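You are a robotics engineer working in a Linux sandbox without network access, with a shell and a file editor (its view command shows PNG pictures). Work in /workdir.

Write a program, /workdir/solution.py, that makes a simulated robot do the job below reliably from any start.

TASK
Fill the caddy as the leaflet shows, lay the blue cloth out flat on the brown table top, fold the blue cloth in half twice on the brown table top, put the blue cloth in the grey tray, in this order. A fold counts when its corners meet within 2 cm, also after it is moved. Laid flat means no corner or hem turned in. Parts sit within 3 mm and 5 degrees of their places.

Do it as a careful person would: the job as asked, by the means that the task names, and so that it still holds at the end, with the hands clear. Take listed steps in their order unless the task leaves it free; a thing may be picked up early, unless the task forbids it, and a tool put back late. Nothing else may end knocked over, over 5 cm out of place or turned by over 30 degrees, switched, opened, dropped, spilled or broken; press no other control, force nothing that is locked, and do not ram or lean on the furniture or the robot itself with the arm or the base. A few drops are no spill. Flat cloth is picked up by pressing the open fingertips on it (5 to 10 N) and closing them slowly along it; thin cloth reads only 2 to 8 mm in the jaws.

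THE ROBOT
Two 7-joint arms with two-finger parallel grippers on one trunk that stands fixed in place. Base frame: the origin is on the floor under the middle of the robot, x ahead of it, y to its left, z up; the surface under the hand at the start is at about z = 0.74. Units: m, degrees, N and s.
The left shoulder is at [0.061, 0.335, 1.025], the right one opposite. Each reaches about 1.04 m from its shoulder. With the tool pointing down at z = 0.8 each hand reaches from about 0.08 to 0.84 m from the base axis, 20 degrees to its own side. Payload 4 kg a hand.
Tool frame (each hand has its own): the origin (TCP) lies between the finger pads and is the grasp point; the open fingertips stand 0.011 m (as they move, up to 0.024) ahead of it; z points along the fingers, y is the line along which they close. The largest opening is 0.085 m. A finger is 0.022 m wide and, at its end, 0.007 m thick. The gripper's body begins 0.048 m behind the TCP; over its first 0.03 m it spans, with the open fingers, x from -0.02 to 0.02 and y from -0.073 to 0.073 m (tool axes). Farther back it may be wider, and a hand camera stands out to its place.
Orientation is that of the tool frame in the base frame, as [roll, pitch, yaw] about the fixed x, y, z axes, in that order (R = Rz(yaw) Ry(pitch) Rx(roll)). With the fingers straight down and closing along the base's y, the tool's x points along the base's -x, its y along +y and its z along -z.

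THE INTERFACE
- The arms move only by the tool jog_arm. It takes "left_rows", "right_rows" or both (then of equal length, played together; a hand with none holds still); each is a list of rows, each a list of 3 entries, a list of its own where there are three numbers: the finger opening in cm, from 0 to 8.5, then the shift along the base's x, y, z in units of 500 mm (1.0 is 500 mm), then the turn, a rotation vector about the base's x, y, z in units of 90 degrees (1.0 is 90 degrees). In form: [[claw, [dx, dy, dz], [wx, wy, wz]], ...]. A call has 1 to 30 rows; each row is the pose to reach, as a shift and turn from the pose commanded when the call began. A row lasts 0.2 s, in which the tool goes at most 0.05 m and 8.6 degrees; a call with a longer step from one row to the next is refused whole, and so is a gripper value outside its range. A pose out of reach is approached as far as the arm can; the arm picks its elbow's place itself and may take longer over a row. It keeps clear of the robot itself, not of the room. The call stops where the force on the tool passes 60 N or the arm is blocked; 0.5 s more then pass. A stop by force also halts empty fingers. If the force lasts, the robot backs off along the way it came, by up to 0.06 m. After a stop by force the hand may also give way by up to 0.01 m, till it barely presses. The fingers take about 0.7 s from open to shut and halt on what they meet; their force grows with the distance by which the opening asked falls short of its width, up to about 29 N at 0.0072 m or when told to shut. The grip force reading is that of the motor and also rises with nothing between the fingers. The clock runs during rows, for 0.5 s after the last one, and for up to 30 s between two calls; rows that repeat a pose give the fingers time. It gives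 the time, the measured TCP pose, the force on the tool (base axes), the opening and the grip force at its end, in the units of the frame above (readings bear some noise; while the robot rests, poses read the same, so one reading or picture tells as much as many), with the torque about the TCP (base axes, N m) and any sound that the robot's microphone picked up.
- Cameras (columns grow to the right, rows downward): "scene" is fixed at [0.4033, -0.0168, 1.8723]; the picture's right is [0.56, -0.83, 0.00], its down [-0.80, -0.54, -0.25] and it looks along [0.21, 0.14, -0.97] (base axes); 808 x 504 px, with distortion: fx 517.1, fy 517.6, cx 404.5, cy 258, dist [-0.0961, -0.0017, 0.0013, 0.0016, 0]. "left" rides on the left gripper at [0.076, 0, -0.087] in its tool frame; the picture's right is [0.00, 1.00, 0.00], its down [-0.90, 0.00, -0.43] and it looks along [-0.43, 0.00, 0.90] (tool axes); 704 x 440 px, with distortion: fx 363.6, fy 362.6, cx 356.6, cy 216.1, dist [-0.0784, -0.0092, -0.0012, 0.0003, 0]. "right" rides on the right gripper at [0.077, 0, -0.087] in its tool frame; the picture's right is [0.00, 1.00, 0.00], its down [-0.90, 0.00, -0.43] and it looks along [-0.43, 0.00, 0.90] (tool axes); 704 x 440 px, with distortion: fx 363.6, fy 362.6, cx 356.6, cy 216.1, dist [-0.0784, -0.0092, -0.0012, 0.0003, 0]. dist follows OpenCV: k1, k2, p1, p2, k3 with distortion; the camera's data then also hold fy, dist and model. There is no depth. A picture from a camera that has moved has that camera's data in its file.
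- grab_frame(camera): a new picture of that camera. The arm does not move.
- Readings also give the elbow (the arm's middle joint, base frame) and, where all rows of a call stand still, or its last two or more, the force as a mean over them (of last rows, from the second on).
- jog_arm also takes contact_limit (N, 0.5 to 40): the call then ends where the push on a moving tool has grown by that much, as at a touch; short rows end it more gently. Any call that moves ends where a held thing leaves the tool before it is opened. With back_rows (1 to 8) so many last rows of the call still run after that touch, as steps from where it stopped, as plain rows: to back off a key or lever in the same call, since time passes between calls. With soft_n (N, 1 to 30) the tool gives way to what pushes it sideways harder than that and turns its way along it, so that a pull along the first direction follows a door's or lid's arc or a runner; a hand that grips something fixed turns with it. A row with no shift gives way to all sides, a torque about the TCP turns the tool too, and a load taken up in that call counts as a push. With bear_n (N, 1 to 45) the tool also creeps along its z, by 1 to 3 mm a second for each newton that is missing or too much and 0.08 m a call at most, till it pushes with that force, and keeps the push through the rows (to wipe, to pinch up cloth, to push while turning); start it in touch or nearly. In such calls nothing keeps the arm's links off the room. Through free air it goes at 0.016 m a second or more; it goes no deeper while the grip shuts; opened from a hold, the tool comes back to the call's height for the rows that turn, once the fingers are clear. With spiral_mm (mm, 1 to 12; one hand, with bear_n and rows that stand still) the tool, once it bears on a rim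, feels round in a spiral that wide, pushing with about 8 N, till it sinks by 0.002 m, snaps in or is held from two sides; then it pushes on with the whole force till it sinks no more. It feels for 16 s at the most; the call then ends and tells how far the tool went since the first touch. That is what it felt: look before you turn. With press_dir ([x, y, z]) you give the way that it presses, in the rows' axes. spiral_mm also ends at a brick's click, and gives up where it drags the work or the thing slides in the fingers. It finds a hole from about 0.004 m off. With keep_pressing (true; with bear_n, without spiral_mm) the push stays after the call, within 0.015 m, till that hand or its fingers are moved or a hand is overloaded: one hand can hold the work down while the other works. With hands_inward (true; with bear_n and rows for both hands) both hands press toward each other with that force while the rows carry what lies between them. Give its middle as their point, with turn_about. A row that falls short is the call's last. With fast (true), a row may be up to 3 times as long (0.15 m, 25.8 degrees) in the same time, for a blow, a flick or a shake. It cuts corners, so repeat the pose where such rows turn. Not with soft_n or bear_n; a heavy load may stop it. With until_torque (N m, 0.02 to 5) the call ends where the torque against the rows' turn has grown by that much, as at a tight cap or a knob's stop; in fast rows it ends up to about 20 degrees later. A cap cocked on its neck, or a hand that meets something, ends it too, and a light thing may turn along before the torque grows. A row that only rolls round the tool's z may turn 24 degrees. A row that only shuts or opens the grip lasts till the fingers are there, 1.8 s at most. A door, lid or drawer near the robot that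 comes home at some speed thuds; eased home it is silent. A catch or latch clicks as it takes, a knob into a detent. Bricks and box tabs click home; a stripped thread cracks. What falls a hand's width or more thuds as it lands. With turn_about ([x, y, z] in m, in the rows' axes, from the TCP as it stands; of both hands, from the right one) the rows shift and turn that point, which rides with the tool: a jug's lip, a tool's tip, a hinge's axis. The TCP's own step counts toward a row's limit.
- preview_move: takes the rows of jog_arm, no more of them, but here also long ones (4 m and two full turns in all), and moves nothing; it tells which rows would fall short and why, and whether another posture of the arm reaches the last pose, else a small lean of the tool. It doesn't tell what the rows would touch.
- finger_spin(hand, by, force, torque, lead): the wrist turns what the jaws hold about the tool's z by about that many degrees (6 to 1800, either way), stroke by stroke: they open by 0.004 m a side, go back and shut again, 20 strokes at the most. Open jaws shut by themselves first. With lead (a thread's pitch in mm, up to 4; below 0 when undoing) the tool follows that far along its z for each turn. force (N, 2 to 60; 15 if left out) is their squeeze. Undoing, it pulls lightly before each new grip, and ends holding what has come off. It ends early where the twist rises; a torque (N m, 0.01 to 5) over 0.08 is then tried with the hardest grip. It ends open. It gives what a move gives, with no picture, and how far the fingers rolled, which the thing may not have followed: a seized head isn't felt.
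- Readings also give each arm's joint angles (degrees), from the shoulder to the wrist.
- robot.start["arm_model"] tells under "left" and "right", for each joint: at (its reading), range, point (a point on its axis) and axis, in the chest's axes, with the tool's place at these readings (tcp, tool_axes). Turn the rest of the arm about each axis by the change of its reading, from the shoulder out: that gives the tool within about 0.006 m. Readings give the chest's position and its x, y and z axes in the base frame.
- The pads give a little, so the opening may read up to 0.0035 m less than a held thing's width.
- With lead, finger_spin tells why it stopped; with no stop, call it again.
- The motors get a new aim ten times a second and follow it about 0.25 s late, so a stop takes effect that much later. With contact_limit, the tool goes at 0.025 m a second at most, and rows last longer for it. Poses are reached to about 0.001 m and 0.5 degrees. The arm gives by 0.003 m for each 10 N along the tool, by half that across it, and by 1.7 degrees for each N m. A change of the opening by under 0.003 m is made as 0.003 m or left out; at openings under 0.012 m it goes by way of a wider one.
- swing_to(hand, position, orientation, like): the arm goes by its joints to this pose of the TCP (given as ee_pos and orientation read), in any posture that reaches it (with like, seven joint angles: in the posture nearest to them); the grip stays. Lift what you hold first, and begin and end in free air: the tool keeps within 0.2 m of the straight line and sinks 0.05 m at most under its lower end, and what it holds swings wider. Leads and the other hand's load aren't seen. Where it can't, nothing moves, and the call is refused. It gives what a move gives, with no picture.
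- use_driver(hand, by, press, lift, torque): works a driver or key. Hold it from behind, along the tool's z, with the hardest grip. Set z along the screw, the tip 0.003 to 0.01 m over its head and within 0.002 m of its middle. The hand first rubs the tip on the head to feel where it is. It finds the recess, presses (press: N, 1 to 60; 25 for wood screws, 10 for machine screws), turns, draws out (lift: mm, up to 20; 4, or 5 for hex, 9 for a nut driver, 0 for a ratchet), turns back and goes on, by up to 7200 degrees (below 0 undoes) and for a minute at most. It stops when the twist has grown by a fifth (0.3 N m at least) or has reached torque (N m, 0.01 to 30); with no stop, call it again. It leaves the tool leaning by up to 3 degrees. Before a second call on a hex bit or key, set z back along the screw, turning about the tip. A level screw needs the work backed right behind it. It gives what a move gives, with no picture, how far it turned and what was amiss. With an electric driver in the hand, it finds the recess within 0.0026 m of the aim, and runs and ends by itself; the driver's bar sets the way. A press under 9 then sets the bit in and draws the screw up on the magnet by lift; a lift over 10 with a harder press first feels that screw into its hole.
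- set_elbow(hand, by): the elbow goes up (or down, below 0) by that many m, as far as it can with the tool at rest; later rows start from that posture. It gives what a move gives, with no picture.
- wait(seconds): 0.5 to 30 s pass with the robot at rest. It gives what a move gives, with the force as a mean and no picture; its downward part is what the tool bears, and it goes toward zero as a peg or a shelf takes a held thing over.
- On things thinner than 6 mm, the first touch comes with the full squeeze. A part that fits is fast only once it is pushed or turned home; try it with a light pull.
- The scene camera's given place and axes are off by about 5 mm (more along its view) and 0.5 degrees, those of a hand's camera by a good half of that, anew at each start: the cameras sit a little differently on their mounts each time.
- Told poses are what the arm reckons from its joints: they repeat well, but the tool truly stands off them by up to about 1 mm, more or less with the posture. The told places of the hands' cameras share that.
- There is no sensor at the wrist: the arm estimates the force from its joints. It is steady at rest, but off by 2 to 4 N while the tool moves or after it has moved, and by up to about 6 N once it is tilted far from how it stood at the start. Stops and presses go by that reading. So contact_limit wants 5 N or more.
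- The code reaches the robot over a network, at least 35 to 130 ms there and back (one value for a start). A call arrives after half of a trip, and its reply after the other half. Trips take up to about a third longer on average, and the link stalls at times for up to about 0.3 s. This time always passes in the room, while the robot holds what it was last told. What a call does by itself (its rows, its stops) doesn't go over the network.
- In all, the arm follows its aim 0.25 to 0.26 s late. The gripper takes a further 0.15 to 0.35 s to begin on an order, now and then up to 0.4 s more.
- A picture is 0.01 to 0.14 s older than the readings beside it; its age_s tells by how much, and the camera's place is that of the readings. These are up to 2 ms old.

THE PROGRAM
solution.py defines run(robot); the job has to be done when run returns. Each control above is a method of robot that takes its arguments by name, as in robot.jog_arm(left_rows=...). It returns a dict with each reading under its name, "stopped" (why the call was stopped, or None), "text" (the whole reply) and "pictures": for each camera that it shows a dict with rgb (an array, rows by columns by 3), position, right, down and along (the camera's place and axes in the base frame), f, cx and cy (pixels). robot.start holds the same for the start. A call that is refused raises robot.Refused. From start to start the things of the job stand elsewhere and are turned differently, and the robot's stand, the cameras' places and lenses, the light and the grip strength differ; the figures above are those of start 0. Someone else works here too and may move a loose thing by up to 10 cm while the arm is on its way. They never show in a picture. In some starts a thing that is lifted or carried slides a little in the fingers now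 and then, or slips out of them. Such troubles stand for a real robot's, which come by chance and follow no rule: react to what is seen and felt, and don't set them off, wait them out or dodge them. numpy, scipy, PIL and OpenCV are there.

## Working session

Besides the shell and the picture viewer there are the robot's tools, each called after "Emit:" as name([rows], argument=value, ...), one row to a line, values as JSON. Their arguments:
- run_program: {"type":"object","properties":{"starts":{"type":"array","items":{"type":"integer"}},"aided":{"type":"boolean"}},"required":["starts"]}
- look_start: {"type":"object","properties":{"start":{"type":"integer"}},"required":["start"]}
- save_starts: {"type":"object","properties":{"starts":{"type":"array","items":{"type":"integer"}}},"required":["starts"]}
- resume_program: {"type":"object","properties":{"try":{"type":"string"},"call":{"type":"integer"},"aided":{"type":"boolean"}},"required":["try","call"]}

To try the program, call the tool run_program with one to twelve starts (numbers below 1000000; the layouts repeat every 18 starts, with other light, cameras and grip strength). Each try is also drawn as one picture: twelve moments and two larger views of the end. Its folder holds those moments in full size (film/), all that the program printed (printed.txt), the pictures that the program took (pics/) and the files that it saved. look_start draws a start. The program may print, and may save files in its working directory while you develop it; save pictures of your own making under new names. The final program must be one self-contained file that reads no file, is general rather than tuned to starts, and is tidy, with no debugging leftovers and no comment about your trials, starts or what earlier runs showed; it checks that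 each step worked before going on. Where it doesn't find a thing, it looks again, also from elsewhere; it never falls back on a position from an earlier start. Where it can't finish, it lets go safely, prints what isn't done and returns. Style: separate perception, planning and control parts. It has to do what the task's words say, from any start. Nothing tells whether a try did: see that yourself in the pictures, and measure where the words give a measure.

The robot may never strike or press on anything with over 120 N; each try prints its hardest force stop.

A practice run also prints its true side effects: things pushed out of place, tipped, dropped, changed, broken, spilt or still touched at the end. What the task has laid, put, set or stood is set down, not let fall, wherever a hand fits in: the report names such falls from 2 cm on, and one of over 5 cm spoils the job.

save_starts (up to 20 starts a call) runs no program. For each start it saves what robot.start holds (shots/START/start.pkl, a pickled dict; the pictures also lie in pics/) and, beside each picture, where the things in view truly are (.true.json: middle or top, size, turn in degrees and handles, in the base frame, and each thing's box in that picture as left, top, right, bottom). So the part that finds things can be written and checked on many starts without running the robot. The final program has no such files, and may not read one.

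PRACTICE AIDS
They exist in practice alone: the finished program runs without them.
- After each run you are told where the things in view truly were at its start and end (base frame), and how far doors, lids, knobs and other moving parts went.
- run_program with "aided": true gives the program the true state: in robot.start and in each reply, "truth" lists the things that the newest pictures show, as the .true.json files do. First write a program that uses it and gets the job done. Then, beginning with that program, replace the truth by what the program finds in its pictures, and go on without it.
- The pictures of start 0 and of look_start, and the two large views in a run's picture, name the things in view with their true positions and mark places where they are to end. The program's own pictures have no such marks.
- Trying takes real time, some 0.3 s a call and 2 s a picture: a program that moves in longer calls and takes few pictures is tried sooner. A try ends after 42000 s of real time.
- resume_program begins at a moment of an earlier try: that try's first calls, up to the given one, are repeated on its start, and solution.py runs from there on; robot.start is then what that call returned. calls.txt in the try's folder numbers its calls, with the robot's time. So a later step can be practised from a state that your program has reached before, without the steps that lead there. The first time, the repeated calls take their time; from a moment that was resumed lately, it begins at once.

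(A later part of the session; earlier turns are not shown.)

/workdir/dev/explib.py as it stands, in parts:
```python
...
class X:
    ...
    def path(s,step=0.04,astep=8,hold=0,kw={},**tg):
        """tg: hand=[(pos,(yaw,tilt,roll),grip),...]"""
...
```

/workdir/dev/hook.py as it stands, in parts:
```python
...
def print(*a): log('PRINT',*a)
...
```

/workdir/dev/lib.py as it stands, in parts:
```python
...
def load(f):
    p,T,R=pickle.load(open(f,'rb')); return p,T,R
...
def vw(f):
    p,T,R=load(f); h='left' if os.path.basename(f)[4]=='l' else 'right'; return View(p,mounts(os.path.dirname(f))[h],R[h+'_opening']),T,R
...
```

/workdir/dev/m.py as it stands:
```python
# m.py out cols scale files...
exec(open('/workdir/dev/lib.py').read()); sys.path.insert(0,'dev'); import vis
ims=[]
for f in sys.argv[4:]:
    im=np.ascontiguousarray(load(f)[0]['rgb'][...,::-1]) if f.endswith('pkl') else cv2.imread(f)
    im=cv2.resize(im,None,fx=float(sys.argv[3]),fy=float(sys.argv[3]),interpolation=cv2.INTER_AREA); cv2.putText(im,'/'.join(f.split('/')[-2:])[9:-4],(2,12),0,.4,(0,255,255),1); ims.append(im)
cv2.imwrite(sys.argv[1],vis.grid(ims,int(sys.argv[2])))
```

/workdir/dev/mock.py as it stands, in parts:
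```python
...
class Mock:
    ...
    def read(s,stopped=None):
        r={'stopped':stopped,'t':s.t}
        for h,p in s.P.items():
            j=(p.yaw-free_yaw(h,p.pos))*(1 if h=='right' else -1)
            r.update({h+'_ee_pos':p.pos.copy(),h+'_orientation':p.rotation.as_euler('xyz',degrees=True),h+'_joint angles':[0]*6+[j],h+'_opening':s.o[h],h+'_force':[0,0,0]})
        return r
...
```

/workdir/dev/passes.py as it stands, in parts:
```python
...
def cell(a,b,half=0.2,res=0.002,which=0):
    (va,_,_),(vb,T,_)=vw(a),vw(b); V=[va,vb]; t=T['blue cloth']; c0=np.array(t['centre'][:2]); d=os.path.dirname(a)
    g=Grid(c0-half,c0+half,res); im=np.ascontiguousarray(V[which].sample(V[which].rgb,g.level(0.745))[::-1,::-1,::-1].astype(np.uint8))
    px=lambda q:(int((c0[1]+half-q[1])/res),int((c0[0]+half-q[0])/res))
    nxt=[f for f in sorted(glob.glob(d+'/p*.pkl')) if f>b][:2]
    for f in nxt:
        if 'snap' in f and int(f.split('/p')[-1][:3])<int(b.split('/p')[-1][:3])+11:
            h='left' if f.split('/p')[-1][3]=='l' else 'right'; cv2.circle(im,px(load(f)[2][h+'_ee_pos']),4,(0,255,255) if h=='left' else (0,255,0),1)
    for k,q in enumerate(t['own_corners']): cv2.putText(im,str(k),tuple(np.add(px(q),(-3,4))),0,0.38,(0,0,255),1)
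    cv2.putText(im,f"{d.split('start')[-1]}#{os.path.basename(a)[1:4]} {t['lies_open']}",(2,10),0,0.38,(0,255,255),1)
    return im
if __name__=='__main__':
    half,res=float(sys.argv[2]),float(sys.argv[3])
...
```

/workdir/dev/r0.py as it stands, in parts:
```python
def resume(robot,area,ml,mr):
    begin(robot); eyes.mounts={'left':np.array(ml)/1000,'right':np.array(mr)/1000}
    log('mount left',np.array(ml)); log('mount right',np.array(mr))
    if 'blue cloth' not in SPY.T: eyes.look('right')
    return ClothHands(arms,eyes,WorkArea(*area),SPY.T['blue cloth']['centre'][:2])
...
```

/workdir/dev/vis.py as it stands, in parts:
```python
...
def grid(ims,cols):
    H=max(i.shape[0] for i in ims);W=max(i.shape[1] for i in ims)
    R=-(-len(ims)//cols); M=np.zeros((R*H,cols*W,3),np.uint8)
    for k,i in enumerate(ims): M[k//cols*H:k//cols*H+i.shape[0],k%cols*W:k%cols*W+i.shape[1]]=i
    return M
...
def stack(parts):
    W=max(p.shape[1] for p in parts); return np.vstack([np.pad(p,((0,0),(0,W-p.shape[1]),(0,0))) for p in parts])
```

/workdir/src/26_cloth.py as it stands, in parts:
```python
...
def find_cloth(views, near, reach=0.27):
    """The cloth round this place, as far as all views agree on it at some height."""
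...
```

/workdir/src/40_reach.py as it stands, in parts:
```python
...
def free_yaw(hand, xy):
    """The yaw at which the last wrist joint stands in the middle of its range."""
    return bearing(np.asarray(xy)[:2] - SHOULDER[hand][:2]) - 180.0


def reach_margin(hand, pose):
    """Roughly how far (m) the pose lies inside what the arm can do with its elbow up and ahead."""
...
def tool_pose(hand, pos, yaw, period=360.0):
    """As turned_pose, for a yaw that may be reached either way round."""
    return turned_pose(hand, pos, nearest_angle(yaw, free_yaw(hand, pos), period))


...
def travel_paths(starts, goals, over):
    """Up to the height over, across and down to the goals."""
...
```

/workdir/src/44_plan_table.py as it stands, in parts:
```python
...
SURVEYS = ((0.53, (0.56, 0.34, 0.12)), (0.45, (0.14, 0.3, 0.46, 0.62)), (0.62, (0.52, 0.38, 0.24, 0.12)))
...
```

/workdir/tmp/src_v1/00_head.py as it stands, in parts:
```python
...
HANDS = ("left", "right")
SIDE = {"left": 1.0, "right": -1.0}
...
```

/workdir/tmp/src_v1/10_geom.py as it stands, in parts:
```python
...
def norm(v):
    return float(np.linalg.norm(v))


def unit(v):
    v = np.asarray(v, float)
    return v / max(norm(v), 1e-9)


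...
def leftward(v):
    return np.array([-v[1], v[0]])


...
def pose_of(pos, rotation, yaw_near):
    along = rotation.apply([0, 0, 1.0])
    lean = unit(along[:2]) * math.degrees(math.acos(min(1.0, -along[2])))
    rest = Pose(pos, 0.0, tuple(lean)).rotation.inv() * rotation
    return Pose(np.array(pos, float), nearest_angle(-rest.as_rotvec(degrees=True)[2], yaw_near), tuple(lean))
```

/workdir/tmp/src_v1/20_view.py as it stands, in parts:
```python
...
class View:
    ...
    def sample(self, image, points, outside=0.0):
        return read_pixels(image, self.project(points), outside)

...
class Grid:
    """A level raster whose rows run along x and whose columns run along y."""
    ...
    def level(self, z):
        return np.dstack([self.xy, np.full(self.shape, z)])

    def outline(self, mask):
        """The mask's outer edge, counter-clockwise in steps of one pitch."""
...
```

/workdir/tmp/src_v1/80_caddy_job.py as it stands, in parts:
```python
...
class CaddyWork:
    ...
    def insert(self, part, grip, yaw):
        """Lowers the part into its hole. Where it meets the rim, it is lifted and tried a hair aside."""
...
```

```bash
cd /workdir; R=$(ls -d runs/* | tail -1); echo $R; cut -c1-260 $R/log.txt
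```

```text
runs/034_start60
mount left [-1.88  4.13 -0.53 -0.2  -0.01  0.43]
mount right [-0.5   1.14 -6.9   0.22  0.33 -3.05]
D421,393 S[287, 287, 284, 294]
pulled D397,429 S[291, 293, 292, 292]  #4 t262 rt39 |l [640,125,765] F[0,-2,4] o0.0 |r [397,-110,765] F[1,3,5] o0.0 [[378,152,3],[669,159,17],[654,-133,1],[362,-140,1]] 0.95
LOOK share 0.98L[285,285,295,288] g[(7,79),(-1,91),(3,85),(2,89)] sw[7,4,5,6]   #8 t266 rt56 [[382,153,3],[673,162,1],[660,-124,6],[374,-130,2]] 0.92
D392,418 S[291, 286, 286, 283]
pulled D431,394 S[293, 291, 293, 292]  #12 t275 rt96 |l [402,134,765] F[3,-1,2] o0.0 |r [642,-103,765] F[-4,3,8] o0.0 [[371,168,16],[663,154,2],[676,-137,12],[383,-123,3]] 0.94
LOOK share 0.99L[294,292,293,292] g[(5,85),(3,78),(1,92),(4,78)] sw[9,6,6,8]   #16 t279 rt114 [[378,159,5],[669,151,2],[677,-140,6],[385,-126,2]] 0.93
D423,397 S[291, 291, 292, 285]
  take #21  l:c0[41,-114,31]o2.1y-88 r:c3[-5,-133,32]o2.4y-88 
  lay #26  l:c0[40,118,28]o2.1y-180 r:c3[-10,133,27]o2.4y-180 01:20 23:16
LOOK share 0.53L[313,142,289,145] g[(1,86),(7,86),(7,97),(2,94)] sw[2,1,3,2]  01:20 23:16 #33 t313 rt378 [[679,-95,2],[661,-103,3],[368,-103,6],[383,-103,1]] 0.5
pulled D297,267 S[20, 279, 14, 285] 01:20 23:14 #38 t321 rt419 |r [410,-72,765] F[0,1,4] o0.0 [[679,-95,2],[661,-103,3],[382,-102,8],[394,-102,1]] 0.48
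LOOK share 0.53L[309,142,289,147] g[(2,86),(7,87),(6,98),(2,94)] sw[3,1,3,1]  01:20 23:16 #43 t327 rt449 [[679,-95,2],[661,-103,3],[371,-102,7],[386,-102,1]] 0.5
pulled D314,280 S[20, 296, 16, 298] 01:20 23:16 #48 t336 rt507 |r [399,-72,765] F[1,1,3] o0.0 [[674,-97,2],[656,-106,2],[360,-100,4],[376,-101,1]] 0.52
LOOK share 0.54L[315,141,290,147] g[(1,85),(9,87),(4,97),(2,94)] sw[2,1,4,1]  01:19 23:17 #53 t341 rt532 [[673,-98,2],[656,-107,2],[360,-100,5],[376,-101,1]] 0.51
  take #57  l:c1[-115,125,30]o3.2y-91 r:c3[17,115,34]o4.9y-271 01:21 23:16
  lay #62  l:c1[-119,-117,26]o3.2y-90 r:c3[20,114,30]o3.2y-270 01:33 02:37 03:45 12:19 13:14 23:17
LOOK share 0.28L[162,143,143,163] g[(14,79),(3,94),(4,96),(12,92)] sw[1,1,3,11]  01:33 02:37 03:45 12:20 13:14 23:17 #69 t368 rt879 [[407,-144,1],[433,-164,1],[420,-178,6],[436,-178,1]] 0.27
regrip 01:32 02:37 03:46 12:18 13:16 23:17 #77 t375 rt948 |l [544,-43,776] F[1,-1,-1] o2.8 |r [545,-156,777] F[-2,2,-1] o3.2 [[403,-142,1],[428,-162,1],[417,-176,6],[433,-177,1]] 0.25
  lay #80  l:c1[-110,-130,25]o2.8y-90 r:c3[17,115,28]o3.2y-270 01:19 02:33 03:43 12:20 13:25 23:18
LOOK share 0.28L[156,148,141,161] g[(11,82),(3,92),(2,93),(7,95)] sw[2,1,3,8]  01:18 02:32 03:43 12:20 13:26 23:19 #87 t387 rt1100 [[447,-143,1],[462,-153,2],[459,-172,8],[476,-175,1]] 0.27
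```

```bash
cd /workdir
cat > dev/o.py <<'E'
# o.py out cols half res files... : ortho views round the cloth with true corners
exec(open('/workdir/dev/lib.py').read()); sys.path.insert(0,'dev'); import vis
def ortho(f,half,res,c=None):
    v,T,R=vw(f); t=T['blue cloth']; c=np.array(t['centre'][:2]) if c is None else c
    g=Grid(c-half,c+half,res); im=v.sample(v.rgb,g.level(.742))[::-1,::-1,::-1].clip(0,255).astype(np.uint8).copy()
    px=lambda q:(int(round((c[1]+half-q[1])/res))-1,int(round((c[0]+half-q[0])/res))-1)
    for k,q in enumerate(t['own_corners']):
        q=np.array(q); a=px(v.origin+(q-v.origin)*(.742-v.origin[2])/(q[2]-v.origin[2])); cv2.circle(im,a,3,(0,0,255),1); cv2.putText(im,str(k),(a[0]+5,a[1]-5),0,0.45,(0,255,255),1)
    d=f.split('/'); cv2.putText(im,f"{d[-2][:3]}/{d[-2][9:]} {d[-1][1:5]} {t['lies_open']}",(3,14),0,0.45,(255,255,255),1); return im
if __name__=='__main__':
    cv2.imwrite(sys.argv[1],vis.grid([ortho(f,float(sys.argv[3]),float(sys.argv[4])) for f in sys.argv[5:]],int(sys.argv[2])))
E
R=runs/034_start60; ls $R | tr '\n' ' '; python3 dev/o.py tmp/a.png 4 0.19 0.001 $R/p008r_look.pkl $R/p016r_look.pkl $R/p033r_look.pkl $R/p053r_look.pkl $R/p069r_look.pkl $R/p087r_look.pkl;  python3 dev/m.py tmp/b.png 3 0.75 $R/p058*.pkl $R/p059*.pkl $R/p063*.pkl $R/p071*.pkl $R/p072*.pkl $R/p077*.pkl; python3 -c "
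import cv2,sys; sys.path.insert(0,'dev'); import vis; cv2.imwrite('tmp/a.png',vis.stack([cv2.imread('tmp/a.png'),cv2.imread('tmp/b.png')]))"
```

```text
calls.txt film film.png log.txt p004l_snap.pkl p007l_look.pkl p008r_look.pkl p012l_snap.pkl p015l_look.pkl p016r_look.pkl p022l_snap.pkl p023r_snap.pkl p027l_snap.pkl p028r_snap.pkl p032l_look.pkl p033r_look.pkl p038r_snap.pkl p042l_look.pkl p043r_look.pkl p048r_snap.pkl p052l_look.pkl p053r_look.pkl p058l_snap.pkl p059r_snap.pkl p063l_snap.pkl p064r_snap.pkl p068l_look.pkl p069r_look.pkl p071l_snap.pkl p072r_snap.pkl p076l_snap.pkl p077r_snap.pkl p081l_snap.pkl p082r_snap.pkl p086l_look.pkl p087r_look.pkl pics printed.txt solution.py 
```

View /workdir/tmp/a.png

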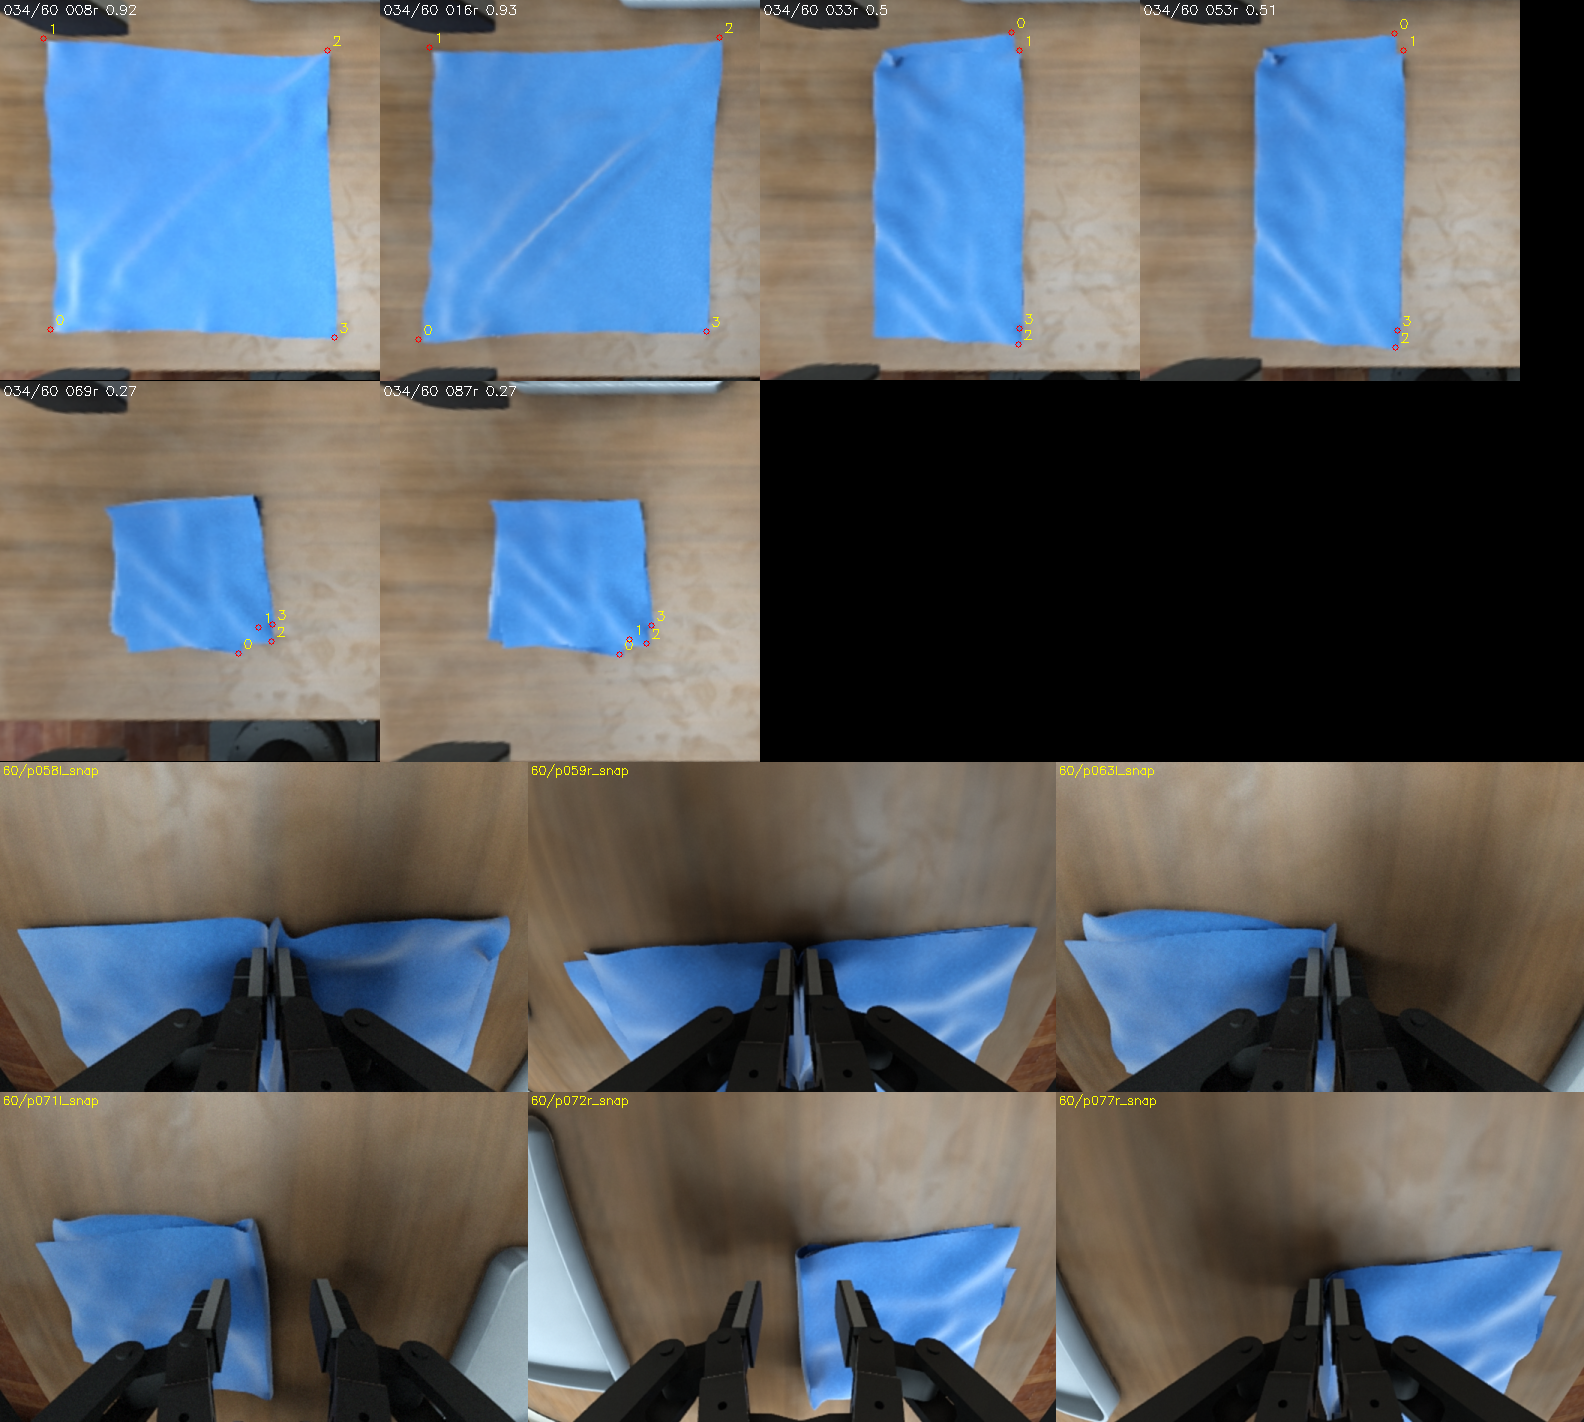

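```bash
cd /workdir; cat > dev/t18.py <<'E'
exec(open('/workdir/dev/lib.py').read())
def looks(dirs):
    for d in dirs:
        for f in sorted(glob.glob(d+'/p*l_look.pkl')):
            n=int(os.path.basename(f)[1:4]); g=f'{d}/p{n+1:03d}r_look.pkl'
            if os.path.exists(g): yield f,g
def seen(f,g):
    (a,T,_),(b,T,_)=vw(f),vw(g); t=T['blue cloth']; return find_cloth([a,b],np.array(t['centre'][:2])),t,(a,b)
if __name__=='__main__':
  for f,g in looks(glob.glob('runs/03[34]_*')):
    t=load(g)[1]['blue cloth']
    if t['lies_open']<.83: continue
    c,t,_=seen(f,g); C=np.array(t['own_corners']); out=[]
    E=np.array([min(c.corners,key=lambda k:norm(k.xy-q[:2])).xy for q in C])
    m=C[:,:2].mean(0); R=np.array([unit(q[:2]-m) for q in C])
    O=np.array([c.outline[np.argmax(c.outline@r)] for r in R])
    dd=lambda P:(norm(P[0,:2]-P[2,:2])-norm(P[1,:2]-P[3,:2]))*1e3
    print(f[5:21],t['lies_open'],f'{c.share:.2f}','dd %.0f line %.0f ext %.0f'%(dd(C),dd(E),dd(O)),'rad line',(((E-C[:,:2])*R).sum(1)*1e3).round().astype(int),'ext',(((O-C[:,:2])*R).sum(1)*1e3).round().astype(int),'tan',np.array([(e-q[:2])@leftward(r)*1e3 for e,q,r in zip(O,C,R)]).round().astype(int),'z',((C[:,2]-.74)*1e3).round().astype(int))
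E
python3 dev/t18.py
```

```text
033_start61/p192 0.91 0.97 dd 25 line 15 ext 17 rad line [ 0  9 -2 -1] ext [ 0  7 -1 -2] tan [ 0 -8  0  1] z [ 6  1 10  1]
033_start60/p135 0.87 0.93 dd 151 line 94 ext 88 rad line [-2  1  5 54] ext [-2 -3  2 65] tan [ 2 -4 -1 40] z [9 1 3 2]
033_start60/p152 0.91 0.97 dd 31 line 17 ext 26 rad line [  2  -3 -14   5] ext [-5  0 -1 -1] tan [ 4 -1  1  0] z [ 1  4 14  1]
033_start60/p164 0.93 1.00 dd 28 line 25 ext 29 rad line [ 1 -3 -3  4] ext [-3 -6 -1  0] tan [ 4  0 -1  0] z [3 3 6 2]
033_start62/p156 0.93 1.00 dd 19 line 22 ext 16 rad line [ 1  3 -2 -8] ext [-1 -1  0  1] tan [-3  0 -1 -4] z [9 2 7 1]
033_start62/p168 0.93 1.00 dd 19 line 20 ext 18 rad line [ -4   4  -1 -10] ext [-3 -1  0 -1] tan [-2  0  0 -3] z [5 2 7 1]
033_start62/p185 0.86 0.92 dd 27 line 11 ext 25 rad line [-12   3  -1   0] ext [-1  1 -1 -1] tan [-5 -1  0  0] z [15  2  5  2]
033_start62/p202 0.84 0.91 dd 38 line 18 ext 29 rad line [-4 -1 -6  9] ext [-1  1 -1  4] tan [ -2   3  -1 -18] z [9 5 7 1]
033_start55/p157 0.86 0.90 dd 53 line 33 ext 48 rad line [ -2   1 -10   6] ext [-1 -3 -2  4] tan [ 0 -4  0  6] z [ 1  1 13  1]
034_start60/p007 0.92 0.98 dd -25 line -37 ext -27 rad line [ 0  0 -3  8] ext [-2 -2  0  1] tan [ 4  0 -2  0] z [3 1 6 2]
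034_start60/p015 0.93 0.99 dd 26 line 33 ext 31 rad line [ 4 -5  3  5] ext [ 0 -6  0  1] tan [ 2  2 -2  0] z [5 2 6 2]
033_start59/p200 0.88 0.94 dd 11 line 5 ext 10 rad line [-5 -2 -1  3] ext [-1  0 -2 -2] tan [-1  2  2  1] z [11 13  1  1]
033_start59/p212 0.91 0.96 dd 11 line 2 ext 13 rad line [-3  0 -7 -1] ext [ 0  0 -1 -3] tan [0 0 0 0] z [8 7 8 1]
```

```bash
cd /workdir; cat > dev/t19.py <<'E'
exec(open('/workdir/dev/lib.py').read())
for f in ['runs/033_start64/p059l_check_seat.pkl','runs/033_start54/p114l_check_seat.pkl','runs/033_start60/p059l_check_seat.pkl','runs/033_start62/p059l_check_seat.pkl']:
    p,T,R=load(f); P={}
    for h in HANDS:
        j=R[h+'_joint angles']; pos=R[h+'_ee_pos']; P[h]=pose_of(pos,Rotation.from_euler('xyz',R[h+'_orientation'],degrees=True),free_yaw(h,pos)+(j[6] if h=='right' else -j[6]))
    print(f,R['left_joint angles'],P['left'].pos,round(P['left'].yaw),np.round(P['left'].lean),R['left_elbow'])
    x,ys=SURVEYS[0]; G={h: tool_pose(h, [x, SIDE[h] * ys[0], 1.07], -90 * SIDE[h]) for h in HANDS}
    for q in travel_paths(P,G,1.04)['left']: print('   ',q.pos,round(q.yaw),np.round(q.lean),round(reach_margin('left',q),3),round(free_yaw('left',q.pos)))
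E
python3 dev/t19.py; cat runs/033_start64/printed.txt | tail -5; cat dev/mock.py | head -40; python3 dev/m.py tmp/a.png 2 0.6 runs/033_start64/film.png runs/033_start65/film.png; ls runs/033_start64/film runs/033_start65/*.pkl | xargs -n1 basename | tr '\n' ' '
```

```text
runs/033_start64/p059l_check_seat.pkl [-24.4, 64.7, -51.4, 40.8, 45.1, 87.5, -40.8] [0.71 0.45 0.89] -146 [-0.  0.] [0.4009, 0.493, 1.209]
    [0.71 0.45 1.04] -146 [-0.  0.] -0.028 -170
    [0.71 0.45 1.04] -146 [-0.  0.] -0.028 -170
    [0.62 0.51 1.06] -118 [0. 0.] 0.032 -163
    [0.53 0.56 1.07] -90 [0. 0.] 0.073 -154
    [0.53 0.56 1.07] -90 [0. 0.] 0.073 -154
    [0.53 0.56 1.07] -90 [0. 0.] 0.073 -154
runs/033_start54/p114l_check_seat.pkl [-13.0, 60.2, -3.6, 38.3, 16.6, 72.5, -57.2] [0.76 0.55 0.89] -115 [ 7. 14.] [0.4141, 0.4179, 1.2339]
    [0.76 0.55 1.04] -115 [ 7. 14.] -0.033 -163
    [0.76 0.55 1.04] -115 [ 7. 14.] -0.033 -163
    [0.64 0.55 1.06] -103 [0. 0.] 0.001 -159
    [0.53 0.56 1.07] -90 [0. 0.] 0.073 -154
    [0.53 0.56 1.07] -90 [0. 0.] 0.073 -154
    [0.53 0.56 1.07] -90 [0. 0.] 0.073 -154
runs/033_start60/p059l_check_seat.pkl [-6.7, 39.4, 10.4, 79.7, -7.3, 61.7, -65.8] [0.59 0.45 0.89] -96 [-0.  0.] [0.3259, 0.367, 1.349]
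    [0.59 0.45 1.04] -96 [-0.  0.] 0.079 -168
    [0.59 0.45 1.04] -96 [-0.  0.] 0.079 -168
    [0.56 0.5  1.06] -93 [0. 0.] 0.079 -161
    [0.53 0.56 1.07] -90 [0. 0.] 0.073 -154
    [0.53 0.56 1.07] -90 [0. 0.] 0.073 -154
    [0.53 0.56 1.07] -90 [0. 0.] 0.073 -154
runs/033_start62/p059l_check_seat.pkl [-7.6, 54.3, -9.8, 49.5, 8.1, 76.7, -83.2] [0.7  0.37 0.89] -97 [-0. -0.] [0.3971, 0.3801, 1.271]
    [0.7  0.37 1.04] -97 [-0. -0.] -0.011 -177
    [0.7  0.37 1.04] -97 [-0. -0.] -0.011 -177
    [0.62 0.47 1.06] -93 [0. 0.] 0.045 -167
    [0.53 0.56 1.07] -90 [0. 0.] 0.073 -154
    [0.53 0.56 1.07] -90 [0. 0.] 0.073 -154
    [0.53 0.56 1.07] -90 [0. 0.] 0.073 -154
exec(open('/workdir/dev/lib.py').read())
for _f in sorted(glob.glob('/workdir/src/[6-9]*.py')): exec(compile(open(_f).read(),_f,'exec'))
MOST=globals().get('MOST',8)
class Mock:
    class Refused(Exception): pass
    def __init__(s):
        s.P={h:RESTING[h] for h in HANDS}; s.o={h:.085 for h in HANDS}; s.t=0; s.start=s.read(); s.lean=0
    def read(s,stopped=None):
        r={'stopped':stopped,'t':s.t}
        for h,p in s.P.items():
            j=(p.yaw-free_yaw(h,p.pos))*(1 if h=='right' else -1)
            r.update({h+'_ee_pos':p.pos.copy(),h+'_orientation':p.rotation.as_euler('xyz',degrees=True),h+'_joint angles':[0]*6+[j],h+'_opening':s.o[h],h+'_force':[0,0,0]})
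        return r
    def jog_arm(s,left_rows=None,right_rows=None,fast=False,contact_limit=None,**k):
        R={h:r for h,r in(('left',left_rows),('right',right_rows)) if r}; base=dict(s.P); n=len(list(R.values())[0]); assert n<=30 and all(len(r)==n for r in R.values())
        for i in range(n):
            for h,r in R.items():
                c,d,w=r[i]; assert 0<=c<=8.5; b=base[h]; q=pose_of(b.pos+np.array(d)*.5,Rotation.from_rotvec(np.array(w)*90,degrees=True)*b.rotation,s.P[h].yaw); f=3 if fast else 1
                assert norm(q.pos-s.P[h].pos)<=.05*f and (q.rotation*s.P[h].rotation.inv()).magnitude()<=math.radians(8.6*f),(h,i,q,s.P[h])
                s.P[h]=q; s.o[h]=max(c/100,.002); s.lean=max(s.lean,norm(q.lean))
                if abs(q.yaw-free_yaw(h,q.pos))>153: print('   yaw limit',h,q.pos,q.yaw)
            s.t+=.2
            if gap_between_hands(*s.P.values())<0.004: print('   hands near',s.P)
            if contact_limit==5 and norm(s.P['left'].xy-s.P['right'].xy)>getattr(s,'taut',.27): s.t+=.5; return s.read('force')
        s.t+=.5; return s.read()
def stored(a):
    b=a.replace('l_','r_'); n=int(a.split('/p')[-1][:3]); b=b.replace(f'/p{n:03d}',f'/p{n+1:03d}'); (va,T,_),(vb,T,_)=vw(a),vw(b); return find_cloth([va,vb],T['blue cloth']['centre'][:2])
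p003l_survey.pkl p004r_survey.pkl p006l_survey.pkl p007r_survey.pkl p009l_survey.pkl p010r_survey.pkl p013l_close_look.pkl p017l_aim.pkl p023l_check_seat.pkl p026l_close_look.pkl p031l_aim.pkl p037l_check_seat.pkl p040l_close_look.pkl p045l_aim.pkl p051l_check_seat.pkl p054l_survey.pkl p056l_survey.pkl p058l_survey.pkl p060l_survey.pkl p062l_survey.pkl p064l_survey.pkl p066l_survey.pkl p068l_survey.pkl p070l_survey.pkl p072l_survey.pkl p074l_survey.pkl p076l_survey.pkl p078l_survey.pkl p080l_survey.pkl p082l_close_look.pkl p089l_survey.pkl p091l_survey.pkl p093l_survey.pkl p095l_survey.pkl p097l_survey.pkl p099l_survey.pkl p101l_survey.pkl p103l_survey.pkl p105l_survey.pkl p107l_survey.pkl p109l_survey.pkl p111l_survey.pkl p113l_survey.pkl p115l_survey.pkl p117l_survey.pkl p119l_close_look.pkl p127l_close_look.pkl p129l_close_look.pkl p134l_survey.pkl p136l_survey.pkl p138l_survey.pkl p140l_survey.pkl p142l_survey.pkl p144l_survey.pkl p146l_survey.pkl p148l_survey.pkl p150l_survey.pkl p152l_survey.pkl p154l_survey.pkl p156l_close_look.pkl p158l_close_look.pkl p163l_survey.pkl p165l_survey.pkl p167l_survey.pkl p169l_survey.pkl p171l_survey.pkl p173l_survey.pkl p175l_survey.pkl p177l_survey.pkl p179l_survey.pkl p181l_survey.pkl p183l_close_look.pkl p185l_close_look.pkl p190l_survey.pkl p192l_survey.pkl p194l_survey.pkl p196l_survey.pkl p198l_close_look.pkl p200l_close_look.pkl film: 00_0s.png 01_5s.png 02_17s.png 03_23s.png 04_28s.png 05_34s.png 06_48s.png 07_54s.png 08_59s.png 09_64s.png 10_75s.png 11_79s.png 
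```

```bash
cd /workdir; R=runs/033_start65; python3 dev/m.py tmp/a.png 3 0.8 $R/p040l*.pkl $R/p045l*.pkl $R/p051l*.pkl $R/p056l*.pkl $R/p082l*.pkl $R/p119l*.pkl $R/p127l*.pkl $R/p129l*.pkl $R/p156l*.pkl; python3 - <<'E'
exec(open('/workdir/dev/lib.py').read())
for n in ('040l_close_look','045l_aim','051l_check_seat','056l_survey','082l_close_look','089l_survey','119l_close_look','127l_close_look','129l_close_look','134l_survey'):
    p,T,R=load(f'runs/033_start65/p{n}.pkl'); t=T['swab tube']; print(n,{k:v for k,v in t.items() if k in('centre','middle','size','turn','tilt','axis','yaw')},np.round(R['left_ee_pos'],3),np.round(R['left_orientation']),R['left_opening'])
print(T['cleaning caddy'])
E
sed -n 40,90p $R/calls.txt | tr '\n' ';'; cat src/42_plan_caddy.py
```

```text
040l_close_look {'centre': [0.574, 0.174, 0.782], 'size': [0.03, 0.03, 0.084], 'yaw': 64.0, 'tilt': 0} [0.57 0.17 0.87] [180.   0. -17.] 0.0851
045l_aim {'centre': [0.561, 0.449, 0.902], 'size': [0.03, 0.03, 0.084], 'yaw': -122.0, 'tilt': 1} [0.56 0.45 0.92] [180.   0. 157.] 0.0283
051l_check_seat {'centre': [0.614, 0.525, 0.758], 'size': [0.03, 0.03, 0.084], 'yaw': 4.0, 'tilt': 85} [0.56 0.45 0.89] [180.  -0. 157.] 0.0851
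056l_survey {'centre': [0.575, 0.51, 0.755], 'size': [0.03, 0.03, 0.084], 'yaw': -146.0, 'tilt': 90} [0.53 0.34 1.07] [180.  -0.  90.] 0.0851
082l_close_look {'centre': [0.575, 0.51, 0.755], 'size': [0.03, 0.03, 0.084], 'yaw': -146.0, 'tilt': 90} [0.57 0.51 0.87] [-180.   -0.  -60.] 0.0851
089l_survey {'centre': [0.574, 0.51, 0.755], 'size': [0.03, 0.03, 0.084], 'yaw': -145.0, 'tilt': 90} [0.45 0.14 1.07] [180.  -0.  90.] 0.0851
119l_close_look {'centre': [0.574, 0.51, 0.755], 'size': [0.03, 0.03, 0.084], 'yaw': -145.0, 'tilt': 90} [0.57 0.51 0.87] [180.  -0. -60.] 0.0851
127l_close_look {'centre': [0.563, 0.217, 0.755], 'size': [0.03, 0.03, 0.084], 'yaw': 108.0, 'tilt': 90} [0.56 0.22 0.87] [180.   0.  -0.] 0.0848
129l_close_look {'centre': [0.563, 0.217, 0.755], 'size': [0.03, 0.03, 0.084], 'yaw': 108.0, 'tilt': 90} [0.62 0.24 0.87] [180.  -0.  20.] 0.0848
134l_survey {'centre': [0.563, 0.217, 0.755], 'size': [0.03, 0.03, 0.084], 'yaw': 108.0, 'tilt': 90} [0.62 0.52 1.07] [-180.    0.   90.] 0.0848
{'name': 'cleaning caddy', 'centre': [0.575, 0.439, 0.755], 'size': [0.204, 0.056, 0.03], 'yaw': 159.0, 'tilt': 0, 'foot_top_z': [0.74, 0.77]}
40 59.5 s grab_frame;41 61.4 s jog_arm;42 63.4 s jog_arm;43 66.6 s jog_arm;44 67.8 s jog_arm;45 68.0 s grab_frame;46 69.3 s jog_arm;47 71.8 s jog_arm;48 73.0 s jog_arm;49 74.2 s jog_arm;50 75.9 s jog_arm;51 76.0 s grab_frame;52 76.9 s jog_arm;53 79.9 s jog_arm;54 80.1 s grab_frame;55 82.7 s jog_arm;56 82.8 s grab_frame;57 84.7 s jog_arm;58 84.8 s grab_frame;59 89.0 s jog_arm;60 89.1 s grab_frame;61 91.7 s jog_arm;62 91.9 s grab_frame;63 93.9 s jog_arm;64 94.1 s grab_frame;65 96.7 s jog_arm;66 96.8 s grab_frame;67 98.6 s jog_arm;68 98.8 s grab_frame;69 100.3 s jog_arm;70 100.4 s grab_frame;71 102.0 s jog_arm;72 102.1 s grab_frame;73 105.2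 s jog_arm;74 105.3 s grab_frame;75 106.9 s jog_arm;76 107.0 s grab_frame;77 108.5 s jog_arm;78 108.7 s grab_frame;79 111.0 s jog_arm;80 111.1 s grab_frame;81 115.9 s jog_arm;82 116.1 s grab_frame;83 118.0 s jog_arm;84 119.2 s jog_arm;85 120.2 s jog_arm;86 121.6 s jog_arm;87 123.0 s jog_arm;88 127.0 s jog_arm;89 127.2 s grab_frame;90 129.2 s jog_arm;# ---------------------------------------------------------------- planning: the caddy

CARRY = TABLE + 0.122               # a foot at this height passes over every part


def part_posts(part, foot):
    return [[*foot[:2], radius, foot[2] + high] for _, high, radius, _ in part.bands[-2:]]


def caddy_posts(caddy):
    return [[*caddy.point([x, y]), 0.016, CADDY_TOP] for x in np.linspace(-0.09, 0.09, 9) for y in (-0.015, 0.015)]


def wide_jaws(part):
    return 200 * part.radius + 1.6


def best_yaw(hand, grip, foot, jaws, posts, liked=None):
    """The cost and the yaw of the easiest way to hold a part at foot and lift it straight up."""
    options = []
    for offset in np.linspace(-WRIST_TURN + 4, WRIST_TURN - 4, 37):
        yaw = free_yaw(hand, foot) + offset
        low, high = grip.pose(foot, yaw), grip.pose(at(foot, CARRY), yaw)
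        gap = gap_to_posts(low, jaws, posts)
        reach = min(reach_margin(hand, low), reach_margin(hand, high))
        cost = 200 * max(0.0, -reach) + 30 * max(0.0, 0.025 - gap) + 500 * max(0.0, 0.002 - gap)
        cost += abs(offset) / 500 if liked is None else abs(nearest_angle(yaw - liked, 0)) / 150
        options.append((cost, float(yaw)))
    return min(options)


def plan_grip(hand, part, foot, hole, caddy, posts, neighbours):
    """The grip that suits both the part's place and its hole, and the yaw for taking it."""
    options = []
    for tilt in (0, 8, -8, 16, -16, 24, -24):
        grip = Grip(tilt, 0.0, part.hold_at)
        taking, yaw = best_yaw(hand, grip, foot, wide_jaws(part), posts)
        putting, _ = best_yaw(hand, grip, hole, wide_jaws(part) - 0.6, neighbours, caddy.yaw + 180)
        options.append((taking + putting + abs(tilt) / 24, grip, yaw))
    return min(options, key=lambda option: option[0])[1:]


def lying_pose(hand, part, stance, flip, lean=0.0):
    """Astride a lying part, the camera looking toward its top (flip 0) or foot (180), the hand leaning toward its top."""
    middle = at(stance.foot + 0.47 * part.height * stance.axis, TABLE + max(part.radius, 0.026))
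    return Pose(middle, nearest_angle(bearing(stance.axis) + flip, free_yaw(hand, middle)), tuple(-lean * stance.axis[:2]))


def plan_taking_level(hand, part, stance):
    """The pose that takes a lying part from straight above."""
    poses = [lying_pose(hand, part, stance, flip) for flip in (0, 180)]
    return within_reach(hand, min(poses, key=lambda pose: abs(pose.yaw - free_yaw(hand, pose.pos))))


def plan_raising(hand, part, stance, posts):
    """The leaning pose that takes a lying part so that it can be stood up, and the grip then. None if there is none."""
    for flip, lean in ((0, 50), (180, 35), (0, 42), (180, 25)):
        pose, sign = lying_pose(hand, part, stance, flip, lean), -1 if flip else 1
        reach = min(reach_margin(hand, pose), reach_margin(hand, pose.at_height(0.9)))
        if abs(pose.yaw - free_yaw(hand, pose.pos)) < 120 and reach > 0 and gap_to_posts(pose, wide_jaws(part), posts) > 0.003:
            return pose, Grip(sign * (90 - lean), sign * (pose.pos[2] - stance.foot[2]), 0.47 * part.height)
    return None


def plan_relaying(hand, part, spot, posts):
    """How to lay a part on a free spot so that it can be raised from there, even if it turns a little."""
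    stances = [Stance(at(spot, TABLE + part.radius) - 0.47 * part.height * axis, axis)
               for axis in (at(direction(turn), 0) for turn in range(0, 360, 15))]
    good = np.array([plan_raising(hand, part, stance, posts) is not None for stance in stances], float)
    return stances[int(np.argmax(good * ndimage.gaussian_filter1d(good, 2, mode="wrap")))]
```

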